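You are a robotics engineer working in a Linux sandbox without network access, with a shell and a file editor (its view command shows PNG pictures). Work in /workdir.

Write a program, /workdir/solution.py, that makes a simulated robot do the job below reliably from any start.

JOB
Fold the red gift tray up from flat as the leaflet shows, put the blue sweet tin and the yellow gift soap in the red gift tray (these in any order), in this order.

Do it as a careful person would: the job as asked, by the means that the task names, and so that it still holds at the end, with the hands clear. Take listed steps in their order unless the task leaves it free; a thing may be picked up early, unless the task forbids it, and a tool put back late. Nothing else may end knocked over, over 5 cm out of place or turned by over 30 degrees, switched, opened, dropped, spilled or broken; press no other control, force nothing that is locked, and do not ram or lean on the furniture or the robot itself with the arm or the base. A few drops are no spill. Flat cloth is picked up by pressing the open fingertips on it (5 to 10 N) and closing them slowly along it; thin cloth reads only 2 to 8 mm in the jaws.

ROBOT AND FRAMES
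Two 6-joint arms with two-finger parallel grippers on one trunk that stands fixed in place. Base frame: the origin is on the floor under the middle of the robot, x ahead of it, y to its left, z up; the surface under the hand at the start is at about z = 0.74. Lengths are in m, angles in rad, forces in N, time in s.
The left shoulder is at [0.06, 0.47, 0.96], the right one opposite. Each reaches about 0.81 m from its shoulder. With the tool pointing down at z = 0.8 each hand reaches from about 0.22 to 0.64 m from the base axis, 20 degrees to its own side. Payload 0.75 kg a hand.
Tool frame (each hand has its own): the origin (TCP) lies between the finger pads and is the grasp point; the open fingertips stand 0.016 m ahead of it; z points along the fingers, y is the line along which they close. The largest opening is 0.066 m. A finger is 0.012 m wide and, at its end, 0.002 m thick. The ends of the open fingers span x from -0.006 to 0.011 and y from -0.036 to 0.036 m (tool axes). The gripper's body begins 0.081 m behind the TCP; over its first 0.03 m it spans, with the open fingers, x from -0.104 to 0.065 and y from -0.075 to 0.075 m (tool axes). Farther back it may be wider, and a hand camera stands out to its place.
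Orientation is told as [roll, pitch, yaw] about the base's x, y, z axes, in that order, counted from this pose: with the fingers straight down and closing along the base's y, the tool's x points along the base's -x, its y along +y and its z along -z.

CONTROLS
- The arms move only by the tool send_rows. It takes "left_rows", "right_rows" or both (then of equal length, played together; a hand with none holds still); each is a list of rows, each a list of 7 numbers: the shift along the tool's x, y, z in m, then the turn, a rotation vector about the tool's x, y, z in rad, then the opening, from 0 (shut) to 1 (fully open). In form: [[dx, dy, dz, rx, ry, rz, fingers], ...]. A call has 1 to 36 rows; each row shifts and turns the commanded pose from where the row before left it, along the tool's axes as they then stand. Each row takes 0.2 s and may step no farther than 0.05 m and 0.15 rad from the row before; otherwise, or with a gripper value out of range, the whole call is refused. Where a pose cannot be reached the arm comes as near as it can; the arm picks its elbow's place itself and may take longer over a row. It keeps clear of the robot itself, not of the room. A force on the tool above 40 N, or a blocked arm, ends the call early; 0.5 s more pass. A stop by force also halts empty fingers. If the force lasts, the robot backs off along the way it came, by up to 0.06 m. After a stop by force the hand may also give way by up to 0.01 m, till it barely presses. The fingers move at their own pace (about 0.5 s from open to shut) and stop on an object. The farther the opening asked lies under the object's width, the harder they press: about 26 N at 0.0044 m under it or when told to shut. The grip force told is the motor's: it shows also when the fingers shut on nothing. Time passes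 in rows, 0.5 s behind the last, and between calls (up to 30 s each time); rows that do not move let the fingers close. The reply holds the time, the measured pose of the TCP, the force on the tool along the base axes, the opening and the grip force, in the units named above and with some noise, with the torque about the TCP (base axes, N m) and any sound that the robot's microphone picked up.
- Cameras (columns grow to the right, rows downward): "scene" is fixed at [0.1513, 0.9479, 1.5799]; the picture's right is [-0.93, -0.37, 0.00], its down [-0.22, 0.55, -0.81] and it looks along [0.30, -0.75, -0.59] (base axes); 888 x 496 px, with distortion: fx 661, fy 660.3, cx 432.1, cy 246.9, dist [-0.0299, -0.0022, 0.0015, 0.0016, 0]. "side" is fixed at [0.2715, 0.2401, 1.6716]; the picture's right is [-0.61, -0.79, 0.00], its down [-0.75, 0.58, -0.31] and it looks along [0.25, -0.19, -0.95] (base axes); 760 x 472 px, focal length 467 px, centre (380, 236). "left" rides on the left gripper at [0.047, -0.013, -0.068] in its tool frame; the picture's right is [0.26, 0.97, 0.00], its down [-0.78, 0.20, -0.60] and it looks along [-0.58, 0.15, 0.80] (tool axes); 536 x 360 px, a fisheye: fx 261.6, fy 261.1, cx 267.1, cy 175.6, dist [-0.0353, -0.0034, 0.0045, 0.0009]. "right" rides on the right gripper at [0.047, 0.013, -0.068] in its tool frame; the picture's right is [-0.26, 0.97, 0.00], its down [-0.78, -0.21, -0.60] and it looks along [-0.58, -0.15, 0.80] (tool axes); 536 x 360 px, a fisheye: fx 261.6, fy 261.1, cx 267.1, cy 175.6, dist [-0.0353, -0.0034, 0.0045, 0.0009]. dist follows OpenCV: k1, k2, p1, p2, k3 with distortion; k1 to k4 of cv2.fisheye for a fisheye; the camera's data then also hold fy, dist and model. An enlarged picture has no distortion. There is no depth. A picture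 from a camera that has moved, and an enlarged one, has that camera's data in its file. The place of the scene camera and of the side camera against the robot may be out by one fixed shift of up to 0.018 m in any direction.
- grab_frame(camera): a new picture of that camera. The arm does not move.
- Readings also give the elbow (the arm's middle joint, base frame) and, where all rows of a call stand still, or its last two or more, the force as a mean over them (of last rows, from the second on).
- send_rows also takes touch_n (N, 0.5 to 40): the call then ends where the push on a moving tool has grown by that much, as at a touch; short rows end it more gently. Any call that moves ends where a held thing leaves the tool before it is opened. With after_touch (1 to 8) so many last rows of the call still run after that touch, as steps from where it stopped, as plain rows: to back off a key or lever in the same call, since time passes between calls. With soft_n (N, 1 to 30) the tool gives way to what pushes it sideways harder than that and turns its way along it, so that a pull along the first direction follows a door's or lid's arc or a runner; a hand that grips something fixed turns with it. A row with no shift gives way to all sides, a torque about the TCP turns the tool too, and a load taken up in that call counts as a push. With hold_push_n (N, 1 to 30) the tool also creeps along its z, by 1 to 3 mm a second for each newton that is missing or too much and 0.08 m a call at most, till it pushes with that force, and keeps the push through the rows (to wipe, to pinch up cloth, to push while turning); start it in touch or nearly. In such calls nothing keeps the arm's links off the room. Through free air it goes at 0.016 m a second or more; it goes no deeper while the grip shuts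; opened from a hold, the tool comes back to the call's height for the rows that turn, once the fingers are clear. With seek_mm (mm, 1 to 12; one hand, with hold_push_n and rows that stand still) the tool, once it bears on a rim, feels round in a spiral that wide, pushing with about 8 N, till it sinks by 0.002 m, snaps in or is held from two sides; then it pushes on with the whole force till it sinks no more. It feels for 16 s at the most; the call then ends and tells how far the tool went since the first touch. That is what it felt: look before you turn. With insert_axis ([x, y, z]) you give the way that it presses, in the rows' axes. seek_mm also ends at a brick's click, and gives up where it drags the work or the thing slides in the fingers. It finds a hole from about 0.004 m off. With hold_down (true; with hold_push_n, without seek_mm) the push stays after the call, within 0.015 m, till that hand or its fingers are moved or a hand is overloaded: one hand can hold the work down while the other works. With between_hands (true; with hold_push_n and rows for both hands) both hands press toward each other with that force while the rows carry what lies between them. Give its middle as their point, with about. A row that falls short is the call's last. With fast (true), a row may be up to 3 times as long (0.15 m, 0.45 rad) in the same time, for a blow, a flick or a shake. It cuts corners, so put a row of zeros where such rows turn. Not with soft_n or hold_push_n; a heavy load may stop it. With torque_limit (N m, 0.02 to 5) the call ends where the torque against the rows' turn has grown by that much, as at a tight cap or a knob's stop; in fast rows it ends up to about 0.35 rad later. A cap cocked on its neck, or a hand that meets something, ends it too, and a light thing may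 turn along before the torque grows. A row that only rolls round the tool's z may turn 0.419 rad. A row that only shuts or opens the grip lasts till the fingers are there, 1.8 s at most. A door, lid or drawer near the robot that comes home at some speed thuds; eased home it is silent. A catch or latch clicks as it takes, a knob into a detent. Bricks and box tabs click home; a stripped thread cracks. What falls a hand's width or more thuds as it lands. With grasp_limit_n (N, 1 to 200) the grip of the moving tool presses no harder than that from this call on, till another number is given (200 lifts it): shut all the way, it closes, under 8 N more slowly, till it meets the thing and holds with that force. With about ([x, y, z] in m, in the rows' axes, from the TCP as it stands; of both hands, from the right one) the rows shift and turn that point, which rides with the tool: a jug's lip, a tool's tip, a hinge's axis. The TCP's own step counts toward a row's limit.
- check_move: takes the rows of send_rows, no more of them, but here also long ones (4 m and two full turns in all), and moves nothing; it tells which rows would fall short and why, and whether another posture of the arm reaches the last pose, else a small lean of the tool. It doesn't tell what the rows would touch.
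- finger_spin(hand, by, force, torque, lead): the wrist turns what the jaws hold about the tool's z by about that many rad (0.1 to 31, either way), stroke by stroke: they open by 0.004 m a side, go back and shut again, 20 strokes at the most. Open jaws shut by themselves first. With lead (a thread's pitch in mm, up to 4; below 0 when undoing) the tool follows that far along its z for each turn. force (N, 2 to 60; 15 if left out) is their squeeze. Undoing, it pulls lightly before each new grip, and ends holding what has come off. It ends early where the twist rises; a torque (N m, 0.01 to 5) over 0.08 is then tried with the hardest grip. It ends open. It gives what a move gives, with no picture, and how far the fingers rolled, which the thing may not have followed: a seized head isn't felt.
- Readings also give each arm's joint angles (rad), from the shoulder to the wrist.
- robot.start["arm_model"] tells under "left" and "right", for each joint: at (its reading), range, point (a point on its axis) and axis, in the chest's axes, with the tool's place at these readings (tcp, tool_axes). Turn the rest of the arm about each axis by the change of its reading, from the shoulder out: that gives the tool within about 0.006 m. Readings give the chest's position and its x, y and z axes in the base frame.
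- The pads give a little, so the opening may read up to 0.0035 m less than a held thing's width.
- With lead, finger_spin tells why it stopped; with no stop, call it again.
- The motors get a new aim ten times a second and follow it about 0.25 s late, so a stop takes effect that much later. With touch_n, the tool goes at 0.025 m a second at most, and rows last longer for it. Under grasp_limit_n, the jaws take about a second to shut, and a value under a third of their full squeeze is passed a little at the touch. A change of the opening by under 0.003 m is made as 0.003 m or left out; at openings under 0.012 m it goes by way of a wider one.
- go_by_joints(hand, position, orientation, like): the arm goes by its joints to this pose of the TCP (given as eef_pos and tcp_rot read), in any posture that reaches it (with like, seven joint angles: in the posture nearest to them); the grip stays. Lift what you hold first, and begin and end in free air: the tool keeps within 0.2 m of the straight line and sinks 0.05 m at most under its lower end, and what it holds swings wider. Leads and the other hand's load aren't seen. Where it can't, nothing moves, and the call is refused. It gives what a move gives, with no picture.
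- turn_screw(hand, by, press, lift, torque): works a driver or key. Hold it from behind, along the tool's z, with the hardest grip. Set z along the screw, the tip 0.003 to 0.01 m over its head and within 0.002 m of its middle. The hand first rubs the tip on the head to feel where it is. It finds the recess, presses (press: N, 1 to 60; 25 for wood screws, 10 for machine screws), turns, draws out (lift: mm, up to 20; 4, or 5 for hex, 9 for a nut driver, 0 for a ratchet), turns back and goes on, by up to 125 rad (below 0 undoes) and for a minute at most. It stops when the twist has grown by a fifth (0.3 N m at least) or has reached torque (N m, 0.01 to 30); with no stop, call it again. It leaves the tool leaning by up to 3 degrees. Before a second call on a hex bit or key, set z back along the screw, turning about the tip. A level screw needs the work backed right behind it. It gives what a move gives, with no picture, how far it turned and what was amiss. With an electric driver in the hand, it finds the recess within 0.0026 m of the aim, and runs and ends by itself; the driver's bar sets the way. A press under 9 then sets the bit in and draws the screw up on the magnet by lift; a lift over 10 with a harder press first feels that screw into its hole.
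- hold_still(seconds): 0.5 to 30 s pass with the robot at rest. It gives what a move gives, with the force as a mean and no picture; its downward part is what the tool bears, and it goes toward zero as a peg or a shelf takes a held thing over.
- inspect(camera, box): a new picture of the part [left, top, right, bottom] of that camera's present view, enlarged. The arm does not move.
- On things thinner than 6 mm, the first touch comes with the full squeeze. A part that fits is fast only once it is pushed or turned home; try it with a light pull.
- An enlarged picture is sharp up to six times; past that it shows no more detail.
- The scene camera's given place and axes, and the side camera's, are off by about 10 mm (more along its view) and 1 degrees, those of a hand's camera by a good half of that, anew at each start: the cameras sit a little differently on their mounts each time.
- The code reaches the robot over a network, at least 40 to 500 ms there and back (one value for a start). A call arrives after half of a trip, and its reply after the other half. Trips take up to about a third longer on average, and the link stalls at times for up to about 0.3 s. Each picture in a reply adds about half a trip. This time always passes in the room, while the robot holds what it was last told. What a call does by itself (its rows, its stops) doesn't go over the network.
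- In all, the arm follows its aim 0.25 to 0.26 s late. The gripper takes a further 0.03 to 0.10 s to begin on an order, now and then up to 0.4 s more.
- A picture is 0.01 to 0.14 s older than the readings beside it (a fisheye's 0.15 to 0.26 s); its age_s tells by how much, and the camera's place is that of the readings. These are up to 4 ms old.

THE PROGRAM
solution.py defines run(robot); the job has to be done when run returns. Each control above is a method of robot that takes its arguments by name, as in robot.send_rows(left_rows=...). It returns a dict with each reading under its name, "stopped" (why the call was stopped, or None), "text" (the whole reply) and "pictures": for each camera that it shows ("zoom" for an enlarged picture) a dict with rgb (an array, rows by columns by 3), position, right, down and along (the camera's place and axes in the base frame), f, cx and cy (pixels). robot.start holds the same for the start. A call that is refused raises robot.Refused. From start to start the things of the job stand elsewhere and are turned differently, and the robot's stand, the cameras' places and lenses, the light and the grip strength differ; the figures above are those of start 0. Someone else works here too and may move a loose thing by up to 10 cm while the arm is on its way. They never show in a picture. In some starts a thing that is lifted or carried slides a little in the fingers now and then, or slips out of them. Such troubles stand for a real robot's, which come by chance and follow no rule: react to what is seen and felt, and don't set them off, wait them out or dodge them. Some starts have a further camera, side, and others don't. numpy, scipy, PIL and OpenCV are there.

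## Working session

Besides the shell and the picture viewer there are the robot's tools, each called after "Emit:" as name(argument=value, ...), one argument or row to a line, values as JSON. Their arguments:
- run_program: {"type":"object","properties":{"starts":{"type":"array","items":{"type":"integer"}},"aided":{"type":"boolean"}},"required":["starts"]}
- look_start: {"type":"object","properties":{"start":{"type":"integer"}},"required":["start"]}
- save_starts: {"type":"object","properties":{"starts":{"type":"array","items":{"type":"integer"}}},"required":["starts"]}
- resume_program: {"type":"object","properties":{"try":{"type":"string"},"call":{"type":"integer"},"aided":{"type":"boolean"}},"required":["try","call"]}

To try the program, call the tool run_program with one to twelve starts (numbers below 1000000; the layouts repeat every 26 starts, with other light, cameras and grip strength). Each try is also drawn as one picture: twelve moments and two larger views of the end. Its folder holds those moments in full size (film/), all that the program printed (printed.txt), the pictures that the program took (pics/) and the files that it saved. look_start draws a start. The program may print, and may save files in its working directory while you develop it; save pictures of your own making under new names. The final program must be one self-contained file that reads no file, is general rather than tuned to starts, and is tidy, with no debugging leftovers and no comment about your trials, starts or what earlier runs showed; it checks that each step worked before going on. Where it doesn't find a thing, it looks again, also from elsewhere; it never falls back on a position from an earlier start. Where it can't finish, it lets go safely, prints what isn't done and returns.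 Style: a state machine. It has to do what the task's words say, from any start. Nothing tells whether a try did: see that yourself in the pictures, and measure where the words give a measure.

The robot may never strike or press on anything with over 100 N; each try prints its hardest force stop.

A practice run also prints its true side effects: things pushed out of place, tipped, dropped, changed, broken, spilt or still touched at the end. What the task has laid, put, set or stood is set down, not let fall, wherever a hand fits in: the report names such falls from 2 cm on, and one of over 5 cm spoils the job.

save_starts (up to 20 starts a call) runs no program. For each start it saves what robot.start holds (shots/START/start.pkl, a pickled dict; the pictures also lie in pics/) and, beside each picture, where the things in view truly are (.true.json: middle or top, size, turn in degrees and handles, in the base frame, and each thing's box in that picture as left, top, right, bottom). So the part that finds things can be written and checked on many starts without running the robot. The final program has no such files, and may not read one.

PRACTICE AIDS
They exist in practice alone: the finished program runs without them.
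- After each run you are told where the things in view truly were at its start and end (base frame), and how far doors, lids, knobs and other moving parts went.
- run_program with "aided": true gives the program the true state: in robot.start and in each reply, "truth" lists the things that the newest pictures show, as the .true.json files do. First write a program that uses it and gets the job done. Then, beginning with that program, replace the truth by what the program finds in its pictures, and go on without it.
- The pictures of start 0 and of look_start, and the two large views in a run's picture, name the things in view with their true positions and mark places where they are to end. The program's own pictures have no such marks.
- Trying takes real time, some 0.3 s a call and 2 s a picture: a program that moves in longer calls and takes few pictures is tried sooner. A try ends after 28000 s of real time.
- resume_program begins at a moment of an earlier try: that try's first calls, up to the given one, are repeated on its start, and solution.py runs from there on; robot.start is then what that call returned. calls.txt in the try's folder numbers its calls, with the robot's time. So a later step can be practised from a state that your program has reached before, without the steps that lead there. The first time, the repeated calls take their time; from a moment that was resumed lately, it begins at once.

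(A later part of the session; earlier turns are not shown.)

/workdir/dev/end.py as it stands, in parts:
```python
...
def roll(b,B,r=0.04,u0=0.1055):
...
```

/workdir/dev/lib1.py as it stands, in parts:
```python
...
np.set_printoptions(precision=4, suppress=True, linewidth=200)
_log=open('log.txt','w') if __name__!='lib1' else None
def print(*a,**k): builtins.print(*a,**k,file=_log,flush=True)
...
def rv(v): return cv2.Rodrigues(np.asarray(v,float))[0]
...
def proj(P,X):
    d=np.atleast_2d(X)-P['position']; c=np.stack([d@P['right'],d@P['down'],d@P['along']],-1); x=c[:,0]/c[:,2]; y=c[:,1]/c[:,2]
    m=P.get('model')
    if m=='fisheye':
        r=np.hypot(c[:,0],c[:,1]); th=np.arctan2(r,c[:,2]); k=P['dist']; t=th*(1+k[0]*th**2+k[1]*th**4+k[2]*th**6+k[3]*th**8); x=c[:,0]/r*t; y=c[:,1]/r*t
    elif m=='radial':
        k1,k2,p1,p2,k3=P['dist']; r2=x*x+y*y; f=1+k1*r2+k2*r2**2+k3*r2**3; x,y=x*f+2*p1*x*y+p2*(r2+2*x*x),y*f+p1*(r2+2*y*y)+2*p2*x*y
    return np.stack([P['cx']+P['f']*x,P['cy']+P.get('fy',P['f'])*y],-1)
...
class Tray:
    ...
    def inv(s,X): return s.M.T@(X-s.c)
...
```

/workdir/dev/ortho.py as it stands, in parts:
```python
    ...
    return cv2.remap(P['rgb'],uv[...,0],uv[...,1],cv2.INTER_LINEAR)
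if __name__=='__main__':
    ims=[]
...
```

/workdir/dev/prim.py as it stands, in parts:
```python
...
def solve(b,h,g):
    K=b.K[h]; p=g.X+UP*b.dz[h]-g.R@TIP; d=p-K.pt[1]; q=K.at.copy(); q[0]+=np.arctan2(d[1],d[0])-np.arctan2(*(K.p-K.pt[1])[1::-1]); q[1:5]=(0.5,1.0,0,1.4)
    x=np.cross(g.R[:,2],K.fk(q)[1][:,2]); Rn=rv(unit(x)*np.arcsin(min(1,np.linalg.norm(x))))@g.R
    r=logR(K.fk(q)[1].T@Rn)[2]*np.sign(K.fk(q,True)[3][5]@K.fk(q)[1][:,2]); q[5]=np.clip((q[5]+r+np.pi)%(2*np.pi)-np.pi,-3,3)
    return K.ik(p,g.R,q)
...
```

Emit:
run_program(
  starts=[0,1,2,5],
  aided=true,
)

```text
start 0: the program ran to its end; ended at 139 s after 81 calls; force stops 0; side effects: none; picture: runs/052_start0/film.png
truly, at the start (base frame, m): red gift tray middle [0.483, 0.043, 0.741], turned 62.0 degrees; blue sweet tin middle [0.573, 0.367, 0.76], turned 164.0 degrees; red gift tray inside top [0.48, 0.045, 0.742], turned 62.0 degrees; yellow gift soap middle [0.567, -0.242, 0.756], turned -6.0 degrees; red gift tray left inner wall middle [0.393, -0.123, 0.741], turned to 0.0 degrees (shut 90.0, open 0.0); red gift tray left back ear middle [0.335, -0.031, 0.741], turned to 0.0 degrees (shut 90.0, open 0.0); red gift tray left wall top middle [0.407, -0.098, 0.741], turned to 0.0 degrees (shut 90.0, open 0.0); red gift tray left outer wall middle [0.42, -0.073, 0.741], turned to 0.0 degrees (shut 90.0, open 0.0); red gift tray left front ear middle [0.503, -0.122, 0.741], turned to 0.0 degrees (shut 90.0, open 0.0); red gift tray back wall middle [0.398, 0.089, 0.741], turned to 0.0 degrees (shut 90.0, open 0.0); red gift tray right back ear middle [0.463, 0.207, 0.741], turned to 0.0 degrees (shut 90.0, open 0.0); red gift tray front wall middle [0.569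, -0.004, 0.741], turned to 0.0 degrees (shut 90.0, open 0.0); red gift tray right outer wall middle [0.546, 0.159, 0.741], turned to 0.0 degrees (shut 90.0, open 0.0); red gift tray right wall top middle [0.559, 0.184, 0.741], turned to 0.0 degrees (shut 90.0, open 0.0); red gift tray right inner wall middle [0.573, 0.208, 0.741], turned to 0.0 degrees (shut 90.0, open 0.0)
truly, at the end (base frame, m): red gift tray middle [0.483, 0.043, 0.741], turned 62.0 degrees; blue sweet tin middle [0.573, 0.367, 0.76], turned 164.0 degrees; red gift tray inside top [0.48, 0.045, 0.742], turned 62.0 degrees; yellow gift soap middle [0.567, -0.242, 0.756], turned -6.0 degrees; red gift tray right back ear middle [0.463, 0.207, 0.741], turned to 0.0 degrees (shut 90.0, open 0.0); red gift tray left inner wall middle [0.393, -0.123, 0.741], turned to 0.0 degrees (shut 90.0, open 0.0); ring pad middle [0.43, 0.605, 0.758], turned -90.0 degrees; red gift tray left wall top middle [0.407, -0.098, 0.741], turned to 0.0 degrees (shut 90.0, open 0.0); red gift tray back wall middle [0.398, 0.089, 0.741], turned to 0.0 degrees (shut 90.0, open 0.0); red gift tray right inner wall middle [0.573, 0.208, 0.741], turned to 0.0 degrees (shut 90.0, open 0.0); red gift tray right wall top middle [0.559, 0.184, 0.741], turned to 0.0 degrees (shut 90.0, open 0.0); red gift tray left front ear middle [0.503, -0.122, 0.741], turned to 0.0 degrees (shut 90.0, open 0.0); red gift tray right outer wall middle [0.546, 0.159, 0.741], turned to 0.0 degrees (shut 90.0, open 0.0); red gift tray left outer wall middle [0.42, -0.073, 0.741], turned to 0.0 degrees (shut 90.0, open 0.0); red gift tray left back ear middle [0.335, -0.031, 0.741], turned to 0.0 degrees (shut 90.0, open 0.0); watch pillow middle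 [0.43, 0.695, 0.758], turned -90.0 degrees
truly, parts that move: red gift tray left inner wall turns from 90 (shut) to 0 (open) degrees: 0 at the start, 0 to 0 on the way, 0 at the end; red gift tray left back ear turns from 90 (shut) to 0 (open) degrees: 0 at the start, 0 to 0 on the way, 0 at the end; red gift tray left wall top turns from 90 (shut) to 0 (open) degrees: 0 at the start, 0 to 0 on the way, 0 at the end; red gift tray left outer wall turns from 90 (shut) to 0 (open) degrees: 0 at the start, 0 to 0 on the way, 0 at the end; red gift tray left front ear turns from 90 (shut) to 0 (open) degrees: 0 at the start, 0 to 0 on the way, 0 at the end; red gift tray back wall turns from 90 (shut) to 0 (open) degrees: 0 at the start, 0 to 0 on the way, 0 at the end; red gift tray right back ear turns from 90 (shut) to 0 (open) degrees: 0 at the start, 0 to 0 on the way, 0 at the end; red gift tray front wall turns from 90 (shut) to 0 (open) degrees: 0 at the start, 0 to 0 on the way, 0 at the end

start 1: the program ran to its end; ended at 143 s after 81 calls; force stops 0; side effects: none; picture: runs/052_start1/film.png
truly, at the start (base frame, m): red gift tray middle [0.446, 0.099, 0.741], turned 52.0 degrees; blue sweet tin middle [0.534, 0.347, 0.76], turned -130.0 degrees; red gift tray inside top [0.443, 0.101, 0.742], turned 52.0 degrees; yellow gift soap middle [0.546, -0.254, 0.756], turned -120.0 degrees; red gift tray right back ear middle [0.456, 0.264, 0.741], turned to 0.0 degrees (shut 90.0, open 0.0); red gift tray right inner wall middle [0.563, 0.246, 0.741], turned to 0.0 degrees (shut 90.0, open 0.0); red gift tray right wall top middle [0.546, 0.224, 0.741], turned to 0.0 degrees (shut 90.0, open 0.0); red gift tray left inner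 wall middle [0.329, -0.048, 0.741], turned to 0.0 degrees (shut 90.0, open 0.0); red gift tray right outer wall middle [0.528, 0.202, 0.741], turned to 0.0 degrees (shut 90.0, open 0.0); red gift tray left wall top middle [0.346, -0.027, 0.741], turned to 0.0 degrees (shut 90.0, open 0.0); red gift tray left outer wall middle [0.364, -0.004, 0.741], turned to 0.0 degrees (shut 90.0, open 0.0); red gift tray left front ear middle [0.437, -0.066, 0.741], turned to 0.0 degrees (shut 90.0, open 0.0); red gift tray left back ear middle [0.287, 0.053, 0.741], turned to 0.0 degrees (shut 90.0, open 0.0); red gift tray back wall middle [0.37, 0.159, 0.741], turned to 0.0 degrees (shut 90.0, open 0.0); red gift tray right front ear middle [0.605, 0.145, 0.741], turned to 0.0 degrees (shut 90.0, open 0.0); red gift tray front wall middle [0.522, 0.038, 0.741], turned to 0.0 degrees (shut 90.0, open 0.0)
truly, at the end (base frame, m): red gift tray middle [0.446, 0.099, 0.741], turned 52.0 degrees; blue sweet tin middle [0.534, 0.347, 0.76], turned -130.0 degrees; red gift tray inside top [0.443, 0.101, 0.742], turned 52.0 degrees; yellow gift soap middle [0.546, -0.254, 0.756], turned -120.0 degrees; red gift tray right back ear middle [0.456, 0.264, 0.741], turned to 0.0 degrees (shut 90.0, open 0.0); red gift tray back wall middle [0.37, 0.159, 0.741], turned to 0.0 degrees (shut 90.0, open 0.0); red gift tray right outer wall middle [0.528, 0.202, 0.741], turned to 0.0 degrees (shut 90.0, open 0.0); red gift tray right wall top middle [0.546, 0.224, 0.741], turned to 0.0 degrees (shut 90.0, open 0.0); red gift tray right inner wall middle [0.563, 0.246, 0.741], turned to 0.0 degrees (shut 90.0, open 0.0); ring pad middle [0.43, 0.655, 0.758], turned -90.0 degrees; red gift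 tray left inner wall middle [0.329, -0.048, 0.741], turned to 0.0 degrees (shut 90.0, open 0.0); red gift tray left front ear middle [0.437, -0.066, 0.741], turned to 0.0 degrees (shut 90.0, open 0.0); red gift tray left back ear middle [0.287, 0.053, 0.741], turned to 0.0 degrees (shut 90.0, open 0.0); red gift tray left wall top middle [0.346, -0.027, 0.741], turned to 0.0 degrees (shut 90.0, open 0.0); battery candle middle [0.62, -0.56, 0.768], turned -90.0 degrees; red gift tray right front ear middle [0.605, 0.145, 0.741], turned to 0.0 degrees (shut 90.0, open 0.0)
truly, parts that move: red gift tray right back ear turns from 90 (shut) to 0 (open) degrees: 0 at the start, 0 to 0 on the way, 0 at the end; red gift tray right inner wall turns from 90 (shut) to 0 (open) degrees: 0 at the start, 0 to 0 on the way, 0 at the end; red gift tray right wall top turns from 90 (shut) to 0 (open) degrees: 0 at the start, 0 to 0 on the way, 0 at the end; red gift tray left inner wall turns from 90 (shut) to 0 (open) degrees: 0 at the start, 0 to 0 on the way, 0 at the end; red gift tray right outer wall turns from 90 (shut) to 0 (open) degrees: 0 at the start, 0 to 0 on the way, 0 at the end; red gift tray left wall top turns from 90 (shut) to 0 (open) degrees: 0 at the start, 0 to 0 on the way, 0 at the end; red gift tray left outer wall turns from 90 (shut) to 0 (open) degrees: 0 at the start, 0 to 0 on the way, 0 at the end; red gift tray left front ear turns from 90 (shut) to 0 (open) degrees: 0 at the start, 0 to 0 on the way, 0 at the end

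start 2: the program ran to its end; ended at 159 s after 81 calls; force stops 0; side effects: none; picture: runs/052_start2/film.png
truly, at the start (base frame, m): red gift tray middle [0.494, -0.047, 0.741], turned -66.0 degrees; blue sweet tin middle [0.491, 0.455, 0.76], turned -33.0 degrees; red gift tray inside top [0.497, -0.045, 0.742], turned -66.0 degrees; yellow gift soap middle [0.352, -0.235, 0.756], turned 67.0 degrees; red gift tray front wall middle [0.405, -0.086, 0.741], turned to 0.0 degrees (shut 90.0, open 0.0); red gift tray left front ear middle [0.352, 0.038, 0.741], turned to 0.0 degrees (shut 90.0, open 0.0); red gift tray right front ear middle [0.46, -0.209, 0.741], turned to 0.0 degrees (shut 90.0, open 0.0); red gift tray left outer wall middle [0.44, 0.074, 0.741], turned to 0.0 degrees (shut 90.0, open 0.0); red gift tray right outer wall middle [0.547, -0.168, 0.741], turned to 0.0 degrees (shut 90.0, open 0.0); red gift tray left inner wall middle [0.418, 0.125, 0.741], turned to 0.0 degrees (shut 90.0, open 0.0); red gift tray left wall top middle [0.429, 0.1, 0.741], turned to 0.0 degrees (shut 90.0, open 0.0); red gift tray right wall top middle [0.558, -0.194, 0.741], turned to 0.0 degrees (shut 90.0, open 0.0); red gift tray right inner wall middle [0.569, -0.219, 0.741], turned to 0.0 degrees (shut 90.0, open 0.0); red gift tray back wall middle [0.582, -0.008, 0.741], turned to 0.0 degrees (shut 90.0, open 0.0); red gift tray left back ear middle [0.527, 0.115, 0.741], turned to 0.0 degrees (shut 90.0, open 0.0); red gift tray right back ear middle [0.635, -0.132, 0.741], turned to 0.0 degrees (shut 90.0, open 0.0)
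truly, at the end (base frame, m): red gift tray middle [0.494, -0.047, 0.741], turned -66.0 degrees; blue sweet tin middle [0.491, 0.455, 0.76], turned -33.0 degrees; red gift tray inside top [0.497, -0.045, 0.742], turned -66.0 degrees; yellow gift soap middle [0.352, -0.235, 0.756], turned 67.0 degrees; red gift tray right front ear middle [0.46, -0.209, 0.741], turned to 0.0 degrees (shut 90.0, open 0.0); ring pad middle [0.38, 0.605, 0.758], turned -90.0 degrees; red gift tray left inner wall middle [0.418, 0.125, 0.741], turned to 0.0 degrees (shut 90.0, open 0.0); red gift tray right inner wall middle [0.569, -0.219, 0.741], turned to 0.0 degrees (shut 90.0, open 0.0); red gift tray right wall top middle [0.558, -0.194, 0.741], turned to 0.0 degrees (shut 90.0, open 0.0); red gift tray left wall top middle [0.429, 0.1, 0.741], turned to 0.0 degrees (shut 90.0, open 0.0); red gift tray front wall middle [0.405, -0.086, 0.741], turned to 0.0 degrees (shut 90.0, open 0.0); red gift tray right outer wall middle [0.547, -0.168, 0.741], turned to 0.0 degrees (shut 90.0, open 0.0); red gift tray left outer wall middle [0.44, 0.074, 0.741], turned to 0.0 degrees (shut 90.0, open 0.0); red gift tray left back ear middle [0.527, 0.115, 0.741], turned to 0.0 degrees (shut 90.0, open 0.0); red gift tray left front ear middle [0.352, 0.038, 0.741], turned to 0.0 degrees (shut 90.0, open 0.0); watch pillow middle [0.38, 0.695, 0.758], turned -90.0 degrees
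truly, parts that move: red gift tray front wall turns from 90 (shut) to 0 (open) degrees: 0 at the start, 0 to 0 on the way, 0 at the end; red gift tray left front ear turns from 90 (shut) to 0 (open) degrees: 0 at the start, 0 to 0 on the way, 0 at the end; red gift tray right front ear turns from 90 (shut) to 0 (open) degrees: 0 at the start, 0 to 0 on the way, 0 at the end; red gift tray left outer wall turns from 90 (shut) to 0 (open) degrees: 0 at the start, 0 to 0 on the way, 0 at the end; red gift tray right outer wall turns from 90 (shut) to 0 (open) degrees: 0 at the start, 0 to 0 on the way, 0 at the end; red gift tray left inner wall turns from 90 (shut) to 0 (open) degrees: 0 at the start, 0 to 0 on the way, 0 at the end; red gift tray left wall top turns from 90 (shut) to 0 (open) degrees: 0 at the start, 0 to 0 on the way, 0 at the end; red gift tray right wall top turns from 90 (shut) to 0 (open) degrees: 0 at the start, 0 to 0 on the way, 0 at the end

start 5: the program ran to its end; ended at 158 s after 81 calls; force stops 0; side effects: none; picture: runs/052_start5/film.png
truly, at the start (base frame, m): red gift tray middle [0.389, 0.203, 0.741], turned 93.0 degrees; blue sweet tin middle [0.663, 0.253, 0.76], turned 23.0 degrees; red gift tray inside top [0.385, 0.203, 0.742], turned 93.0 degrees; yellow gift soap middle [0.488, -0.236, 0.756], turned 95.0 degrees; red gift tray left inner wall middle [0.399, 0.015, 0.741], turned to 0.0 degrees (shut 90.0, open 0.0); red gift tray left wall top middle [0.398, 0.043, 0.741], turned to 0.0 degrees (shut 90.0, open 0.0); red gift tray left back ear middle [0.301, 0.063, 0.741], turned to 0.0 degrees (shut 90.0, open 0.0); red gift tray left outer wall middle [0.396, 0.071, 0.741], turned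 to 0.0 degrees (shut 90.0, open 0.0); red gift tray back wall middle [0.292, 0.197, 0.741], turned to -0.0 degrees (shut 90.0, open 0.0); red gift tray right outer wall middle [0.382, 0.335, 0.741], turned to 0.0 degrees (shut 90.0, open 0.0); red gift tray right back ear middle [0.286, 0.332, 0.741], turned to 0.0 degrees (shut 90.0, open 0.0); red gift tray left front ear middle [0.492, 0.073, 0.741], turned to 0.0 degrees (shut 90.0, open 0.0); red gift tray right wall top middle [0.38, 0.363, 0.741], turned to 0.0 degrees (shut 90.0, open 0.0); red gift tray front wall middle [0.486, 0.208, 0.741], turned to 0.0 degrees (shut 90.0, open 0.0); red gift tray right inner wall middle [0.379, 0.391, 0.741], turned to 0.0 degrees (shut 90.0, open 0.0); red gift tray right front ear middle [0.477, 0.343, 0.741], turned to 0.0 degrees (shut 90.0, open 0.0)
truly, at the end (base frame, m): red gift tray middle [0.389, 0.203, 0.741], turned 93.0 degrees; blue sweet tin middle [0.663, 0.253, 0.76], turned 23.0 degrees; red gift tray inside top [0.385, 0.203, 0.742], turned 93.0 degrees; yellow gift soap middle [0.488, -0.236, 0.756], turned 95.0 degrees; red gift tray right wall top middle [0.38, 0.363, 0.741], turned to 0.0 degrees (shut 90.0, open 0.0); red gift tray right outer wall middle [0.382, 0.335, 0.741], turned to 0.0 degrees (shut 90.0, open 0.0); red gift tray right inner wall middle [0.379, 0.391, 0.741], turned to 0.0 degrees (shut 90.0, open 0.0); red gift tray right back ear middle [0.286, 0.332, 0.741], turned to 0.0 degrees (shut 90.0, open 0.0); red gift tray right front ear middle [0.477, 0.343, 0.741], turned to 0.0 degrees (shut 90.0, open 0.0); red gift tray back wall middle [0.292, 0.197, 0.741], turned to -0.0 degrees (shut 90.0, open 0.0); red gift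 tray front wall middle [0.486, 0.208, 0.741], turned to 0.0 degrees (shut 90.0, open 0.0); ring pad middle [0.43, 0.605, 0.758], turned -90.0 degrees; red gift tray left outer wall middle [0.396, 0.071, 0.741], turned to 0.0 degrees (shut 90.0, open 0.0); red gift tray left back ear middle [0.301, 0.063, 0.741], turned to 0.0 degrees (shut 90.0, open 0.0); red gift tray left wall top middle [0.398, 0.043, 0.741], turned to 0.0 degrees (shut 90.0, open 0.0); red gift tray left front ear middle [0.492, 0.073, 0.741], turned to 0.0 degrees (shut 90.0, open 0.0)
truly, parts that move: red gift tray left inner wall turns from 90 (shut) to 0 (open) degrees: 0 at the start, 0 to 0 on the way, 0 at the end; red gift tray left wall top turns from 90 (shut) to 0 (open) degrees: 0 at the start, 0 to 0 on the way, 0 at the end; red gift tray left back ear turns from 90 (shut) to 0 (open) degrees: 0 at the start, 0 to 0 on the way, 0 at the end; red gift tray left outer wall turns from 90 (shut) to 0 (open) degrees: 0 at the start, 0 to 0 on the way, 0 at the end; red gift tray back wall turns from 90 (shut) to 0 (open) degrees: -0 at the start, -0 to -0 on the way, -0 at the end; red gift tray right outer wall turns from 90 (shut) to 0 (open) degrees: 0 at the start, 0 to 0 on the way, 0 at the end; red gift tray right back ear turns from 90 (shut) to 0 (open) degrees: 0 at the start, 0 to 0 on the way, 0 at the end; red gift tray left front ear turns from 90 (shut) to 0 (open) degrees: 0 at the start, 0 to 0 on the way, 0 at the end
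```

```bash
cd /workdir/dev; cat > v1.py <<'EOF'
import pickle,numpy as np,cv2
from lib1 import proj
D=pickle.load(open('/workdir/runs/052_start1/cal.pkl','rb'))
ims=[x[2]['rgb'] for x in D if x[0]=='fing' and x[1]=='left']+[x[2]['rgb'] for x in D if x[0]=='cal'][::3][:9]
M=np.vstack([np.hstack(ims[i:i+4]) for i in (0,4,8)]); cv2.imwrite('/workdir/pics/a.png',cv2.resize(M,None,fx=0.8,fy=0.8,interpolation=cv2.INTER_AREA)[...,::-1])
D=pickle.load(open('/workdir/runs/052_start2/cal.pkl','rb'))
print([(x[0],x[1],x[2]['rgb'].shape,x[2]['f']) for x in D[:3]]); print({k:v for k,v in D[3][2].items() if k!='rgb'})
P=D[1][2]; a=np.radians(-66); u=np.array([np.cos(a),np.sin(a),0]); v=np.array([-u[1],u[0],0]); c=np.array([0.494,-0.047,0.7416])
U,V=np.meshgrid(np.arange(-250,250,1/3),np.arange(-150,150,1/3)); X=c+(U[...,None]*u-V[...,None]*v)/1000
m=proj(P,X.reshape(-1,3)).reshape(*U.shape,2).astype(np.float32); cv2.imwrite('/workdir/pics/b.png',cv2.remap(P['rgb'],m[...,0],m[...,1],cv2.INTER_CUBIC)[...,::-1])
EOF
python v1.py
```

```text
[('zoom', 'scene', (498, 888, 3), 1517.5), ('zoom', 'side', (472, 760, 3), 1232.3), ('fing', 'left', (360, 536, 3), 261.6)]
{'position': array([0.2853, 0.3487, 1.0345]), 'right': array([-0.2539,  0.9672, -0.0083]), 'down': array([0.7749, 0.2085, 0.5967]), 'along': array([ 0.5788,  0.1451, -0.8024]), 'f': 261.6, 'cx': 267.1, 'cy': 175.6, 'fy': 261.1, 'dist': array([-0.0353, -0.0034,  0.0045,  0.0009]), 'model': 'fisheye', 'age_s': 0.23}
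```

View /workdir/pics/a.png

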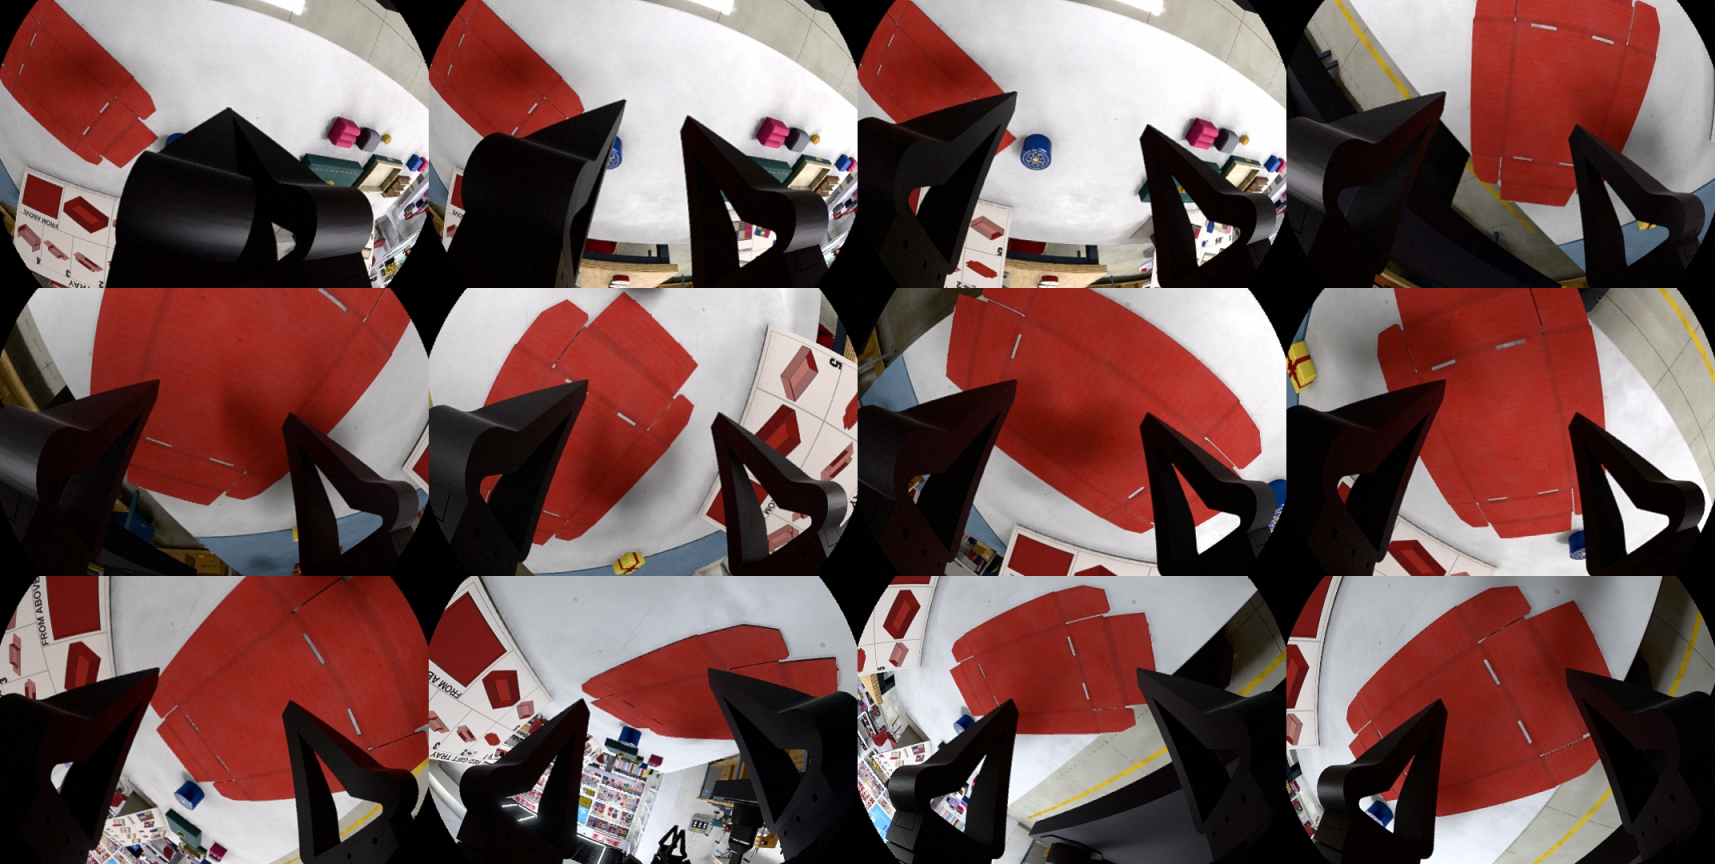

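View /workdir/pics/b.png

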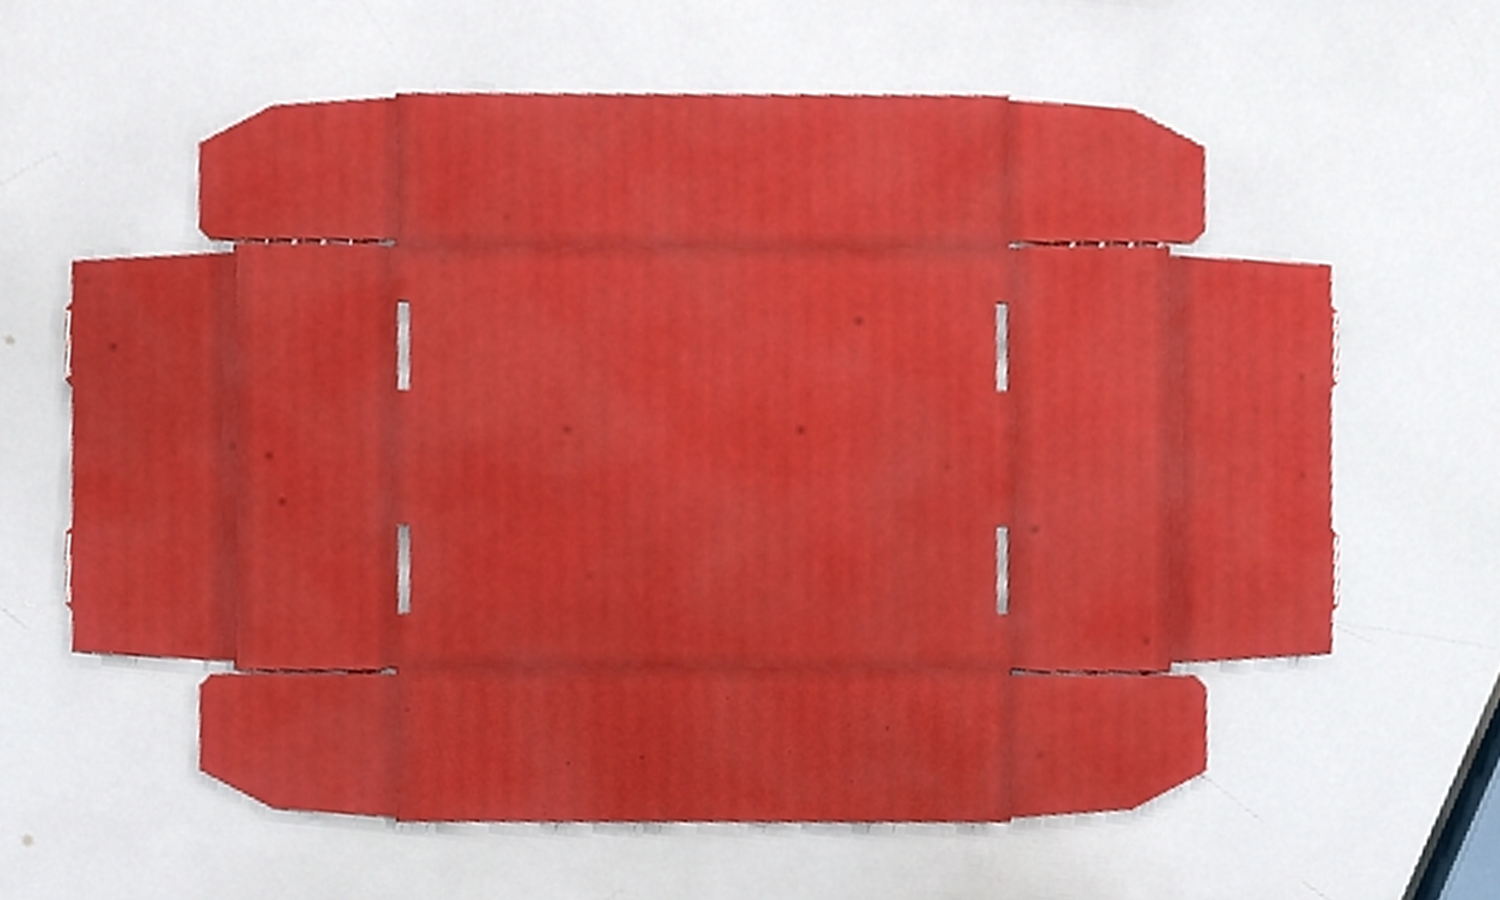

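```bash
cd /workdir/dev; cat > vis.py <<'EOF'
MM=1e-3
def _panels():
    """name -> (parent, hinge point, hinge axis, outline) in the flat blank's axes: x across, y along"""
    P={'base':(None,None,None,[(-71,-105.8),(71,-105.8),(71,105.8),(-71,105.8)])}
    for s,a in ((-1,'near'),(1,'far')):
        P[a]=('base',(71*s,0),(0,-s),[(71*s,-103.3),(123*s,-103.3),(123*s,103.3),(71*s,103.3)])
        for e,h in ((1,'left'),(-1,'right')):
            P[f'{a} {h} ear']=(a,(0,103.3*e),(e,0),[(x*s,y*e) for x,y in ((72.6,103.3),(121.4,103.3),(117.7,146),(105.4,169.6),(76.5,169.6),(73,165.5))])
    for e,h in ((1,'left'),(-1,'right')):
        parent='base'
        for a,y0,y1,x0,x1 in (('outer',105.8,157.8,71.4,71.4),('top',157.8,162.6,68.6,68.4),('inner',162.6,213,68.4,65.5)):
            P[f'{h} {a}']=(parent,(0,y0*e),(e,0),[(-x0,y0*e),(x0,y0*e),(x1,y1*e),(-x1,y1*e)]); parent=f'{h} {a}'
    f=lambda p:None if p is None else np.insert(np.array(p,float),2,0,-1)
    return {k:(p,None if p is None else f(o)*MM,f(a),f(c)*MM) for k,(p,o,a,c) in P.items()}
PANELS=_panels(); HINGES=[k for k in PANELS if k!='base']
def corners(S):
    """S: dict x,y,z,yaw,roll,pitch,hinges(rad)"""
    T={'base':(rv(UP*S['yaw'])@rv([S['roll'],S['pitch'],0]),np.array([S['x'],S['y'],TZ+0.0008+S['z']]))}; out=[]
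    for k,(p,o,a,c) in PANELS.items():
        if p: R,t=T[p]; Rh=rv(a*S[k]); T[k]=(R@Rh,t+R@(o-Rh@o))
        out.append(c@T[k][0].T+T[k][1])
    return np.vstack(out)
_n=np.cumsum([0]+[len(v[3]) for v in PANELS.values()]); LOOPS=[np.arange(a,c) for a,c in zip(_n,_n[1:])]
def _samples(step=0.006):
    C=np.vstack([v[3] for v in PANELS.values()]); o=[]
    for L in LOOPS:
        for i,j in zip(L,np.roll(L,-1)):
            n=int(np.linalg.norm(C[i]-C[j])/step); o+=[(i,j,(k+0.5)/n) for k in range(n)]
    i,j,t=map(np.array,zip(*o)); return i,j,t[:,None]
EI,EJ,ET=_samples()
def flat(x,y,yaw): return dict(x=x,y=y,z=0,yaw=yaw,roll=0,pitch=0,**{k:0. for k in HINGES})
def classes(rgb):
    """redness in 0..1 and a mask of pixels too dark to tell"""
    f=cv2.GaussianBlur(rgb.astype(np.float32),(0,0),0.7); R,G,B=f[...,0],f[...,1],f[...,2]
    red=np.clip((1-np.maximum(G,B)/(R+4)-0.25)/0.3,0,1); dark=(f.max(-1)<48)
    return red,dark
def moved(P,c):
    R=rv(c[3:]); return dict(P,position=P['position']+c[:3],**{k:R@P[k] for k in('right','down','along')})
def pick(im,p): return cv2.remap(im.astype(np.float32),p[...,0].astype(np.float32),p[...,1].astype(np.float32),cv2.INTER_LINEAR,borderValue=0)
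def outline(P,C):
    """edge samples that lie on the silhouette, with their pixels and outward normals"""
    H,W=P['rgb'].shape[:2]; X=C[EI]+(C[EJ]-C[EI])*ET; p=proj(P,X); t=proj(P,X+(C[EJ]-C[EI])*0.01)-p; t/=np.linalg.norm(t,axis=1,keepdims=True)+1e-9; n=t[:,::-1]*[1,-1]
    M=np.zeros((H,W),np.uint8); k=np.linspace(0,1,6)[:-1,None,None]
    for L in LOOPS:
        Q=(C[L]+k*(C[np.roll(L,-1)]-C[L])).transpose(1,0,2).reshape(-1,3); cv2.fillPoly(M,[np.clip(proj(P,Q)*16,-1e5,1e5).astype(np.int32)],1,shift=4)
    a,c=(pick(M,p[:,None]+s*n[:,None]*np.array([2,4])[:,None]).mean(1) for s in (1,-1))
    ok=(np.abs(a-c)>0.7)&(p[:,0]>5)&(p[:,0]<W-6)&(p[:,1]>5)&(p[:,1]<H-6)&((X-P['position'])@P['along']>0.03)
    return np.flatnonzero(ok),p[ok],(n*np.sign(c-a)[:,None])[ok],M
def edges(red,dark,p,n,reach):
    s=np.arange(-reach-2,reach+2.1,0.5); Q=p[:,None]+n[:,None]*s[:,None]; r=pick(red,Q); d=pick(dark,Q)>0.2
    cross=(r[:,4:-5]>=0.5)&(r[:,5:-4]<0.5)&(r[:,:-9]>0.6)&(r[:,9:]<0.3)&~d[:,:-9]&~d[:,9:]
    k=np.argmin(np.where(cross,np.abs(s[4:-5]),1e3),1); i=np.arange(len(p)); a,c=r[i,k+4],r[i,k+5]
    return s[k+4]+0.5*(a-0.5)/np.maximum(a-c,1e-3),cross[i,k],~d[:,len(s)//2-6:len(s)//2+7].any(1)
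def shift(P,red,dark,C,reach):
    i,p,n,_=outline(P,C); g=np.arange(-reach,reach+1,3.); G=np.stack(np.meshgrid(g,g),-1).reshape(-1,1,2); v=(2*red-1)*~dark
    sc=(pick(v,p-4*n+G)-pick(v,p+4*n+G)).sum(1); d=G[np.argmax(sc),0]/P['f']
    return np.r_[0,0,0,-d[0]*P['down']+d[1]*P['right']]
def fit(pics,S,sig,camsig,search=0):
    keys=list(sig); m=len(keys); cl=[classes(P['rgb']) for P in pics]; prior=np.r_[[sig[k] for k in keys],np.concatenate([np.repeat(c,3) for c in camsig])]; x=np.zeros(len(prior))
    state=lambda x:dict(S,**{k:S[k]+x[j] for j,k in enumerate(keys)}); cam=lambda x,k:moved(pics[k],x[m+6*k:m+6*k+6])
    if search:
        for k,P in enumerate(pics): x[m+6*k:m+6*k+6]=shift(P,*cl[k],corners(S),search)
    for reach in (16,16,10,10,6,4,3,3):
        C=corners(state(x)); obs=[]; seen=0
        for k in range(len(pics)):
            i,p,n,_=outline(cam(x,k),C)
            if len(i): s,ok,vis=edges(*cl[k],p,n,reach); obs.append((k,i[ok],(p+n*s[:,None])[ok],n[ok])); seen+=(vis|ok).sum()
        def res(x):
            C=corners(state(x)); return np.concatenate([((proj(cam(x,k),C[EI[i]]+(C[EJ[i]]-C[EI[i]])*ET[i])-p)*n).sum(1) for k,i,p,n in obs]+[[]])
        r=res(x); J=np.stack([(res(x+1e-5*e)-r)/1e-5 for e in np.eye(len(x))],1); dx=np.zeros(len(x))
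        for _ in range(4):
            w=0.25/(1+((r+J@dx)/(reach/4))**2); A=J.T@(J*w[:,None])+np.diag(prior**-2.); dx=-np.linalg.solve(A,J.T@(w*r)+x/prior**2)
        x=x+dx
    good=(np.abs(r+J@dx)<1.5).sum()
    return state(x),[cam(x,k) for k in range(len(pics))],dict(good=good,seen=seen,rms=np.sqrt(np.mean((r+J@dx)**2)) if len(r) else 9,cov=np.linalg.inv(A),x=x)
def draw(P,S):
    im=P['rgb'].copy(); C=corners(S); X=C[EI]+(C[EJ]-C[EI])*ET
    for u,v in proj(P,X): cv2.circle(im,(int(np.clip(u,-9,999)*16),int(np.clip(v,-9,999)*16)),10,(0,255,255),-1,shift=4)
    return im
EOF
cat > v2.py <<'EOF'
import pickle,sys,time,builtins
exec(open('lib1.py').read().replace("open('log.txt','w')","None")); print=builtins.print; exec(open('vis.py').read())
def truthS(truth):
    d={x['name'][14:]:np.array(x['centre']) for x in truth if 'tray' in x['name'] and 'centre' in x}; t=[x for x in truth if x['name']=='red gift tray'][0]
    N=dict(zip(['left inner wall','left wall top','left outer wall'],[188.25,160.3,132])); A=[];B=[]
    for k,c in d.items():
        u=v=0; e=-1 if 'left' in k else 1; f=-1 if 'front' in k else 1
        if 'ear' in k: u,v=135.1*e,95.6*f
        elif k in('front wall','back wall'): v=97*f
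        elif k: u=N[k.replace('right','left')]*e
        A.append(complex(u,v)*1e-3); B.append(complex(*c[:2]))
    A=np.array(A);B=np.array(B); r=np.vdot(A-A.mean(),B-B.mean()); r/=abs(r); c=B.mean()-r*A.mean()
    return flat(c.real,c.imag,(np.angle(r))%np.pi-np.pi/2)
if __name__=='__main__':
  out={}; ims=[]
  for run in sys.argv[1:]:
    D=pickle.load(open(f'/workdir/runs/{run}/cal.pkl','rb')); s0=pickle.load(open(f'/workdir/runs/{run}/start.pkl','rb')); S=truthS(s0['truth']); out[run]=[]
    t=time.time()
    for tag,cam,P,last,cmd in D:
        if tag=='fing': continue
        _,(Q,),I=fit([P],S,{},[(0.02,0.08)],45)
        out[run].append((cam,{k:v for k,v in P.items() if k!='rgb'},I,last,cmd)); ims.append(draw(Q,S))
        if run==sys.argv[1] and len(out[run])<19: print(cam,I['good'],I['seen'],round(I['rms'],2),(I['x'][:3]*1000).round(1),np.degrees(I['x'][3:]).round(1),(np.sqrt(np.diag(I['cov']))[:3]*1000).round(1))
    print(time.time()-t,[int(100*o[2]['good']/o[2]['seen']) for o in out[run]])
  pickle.dump(out,open('/tmp/calfit.pkl','wb'))
  ims=[i for i in ims if i.shape[0]==360][::5]; cv2.imwrite('/workdir/pics/a.png',cv2.resize(np.vstack([np.hstack(ims[i:i+4]) for i in (0,4,8)]),None,fx=0.8,fy=0.8,interpolation=cv2.INTER_AREA)[...,::-1])
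EOF
python v2.py 052_start0 052_start1 052_start2 052_start5
```

```text
scene 155 156 0.36 [  1.   -3.4 -15.1] [-0.2 -0.8  0.1] [3.8 2.4 5.4]
side 206 206 0.34 [-6.2 -0.2 -6.7] [ 0.2 -0.3 -0.2] [5.6 8.1 2.8]
left 112 112 0.2 [-2.5 10.7  0.2] [-0.6 -1.2 -2.1] [3.1 3.5 1.8]
left 114 121 0.21 [-1.9 10.3  2.4] [-1.2 -0.8 -2.2] [2.7 3.1 1.6]
left 168 169 0.3 [-6.9  7.1  4.3] [-0.2 -0.3 -2.4] [1.7 2.2 2. ]
left 151 158 0.31 [-6.8  5.9  6.1] [-0.9 -0.2 -2.2] [1.8 1.9 2. ]
left 144 147 0.37 [-7.8  6.5  4. ] [-0.1 -0.4 -2.3] [1.5 1.5 2.7]
left 178 182 0.25 [-9.2  5.6  4.4] [-1.3 -0.9 -2.1] [1.8 2.5 2.2]
left 142 145 0.3 [-9.4  3.3  5.2] [-0.3 -0.2 -2.4] [4.1 3.6 3.4]
left 157 157 0.3 [-9.3  0.8  5.7] [-0.6 -2.2 -1.4] [1.3 1.4 2.2]
left 125 131 0.29 [-10.1   0.5   2.6] [-0.5 -2.5 -1.4] [2.8 4.2 1.5]
left 143 145 0.2 [-10.1   0.2   3.4] [-0.6 -2.4 -1.5] [1.5 2.4 1.5]
left 146 146 0.19 [-9.9 -1.3  4.5] [-0.2 -2.6 -1.3] [2.3 3.4 1.7]
left 154 155 0.27 [-7.7 -8.   4.2] [-0.2 -1.8 -1.9] [1.6 2.5 1.5]
left 114 114 0.19 [ -8.2 -10.6   2.8] [ 0.7 -1.4 -2.1] [3.2 3.9 1. ]
left 150 151 0.35 [-7.7 -8.3  3.7] [ 0.4 -1.6 -2. ] [0.9 1.3 1.8]
left 122 125 0.33 [-10.7 -11.3  -1.1] [ 1.3 -1.  -2. ] [1.6 5.  2.2]
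left 110 114 0.3 [-0.6 -8.8  4.7] [ 1.2 -0.3 -1.6] [2.3 2.2 1.4]
2.856139659881592 [99, 100, 100, 94, 99, 95, 97, 97, 97, 100, 95, 98, 100, 99, 100, 99, 97, 96, 93, 98, 94, 91, 100, 100, 99, 100, 99, 98, 98, 98, 98, 100, 99, 99]
2.9514389038085938 [98, 97, 100, 100, 100, 100, 99, 97, 99, 96, 99, 98, 100, 99, 100, 99, 100, 98, 98, 98, 99, 100, 100, 100, 98, 100, 100, 100, 100, 100, 100, 99, 100, 100]
2.7469494342803955 [91, 100, 97, 97, 99, 99, 99, 99, 98, 98, 100, 99, 100, 100, 100, 100, 99, 99, 92, 97, 99, 94, 100, 98, 99, 99, 100, 99, 99, 100, 99, 99, 100, 100]
3.060356855392456 [99, 100, 98, 100, 98, 100, 99, 100, 99, 100, 100, 100, 100, 99, 100, 99, 99, 99, 100, 100, 95, 97, 99, 99, 99, 97, 98, 98, 100, 100, 100, 100, 100, 100]
```

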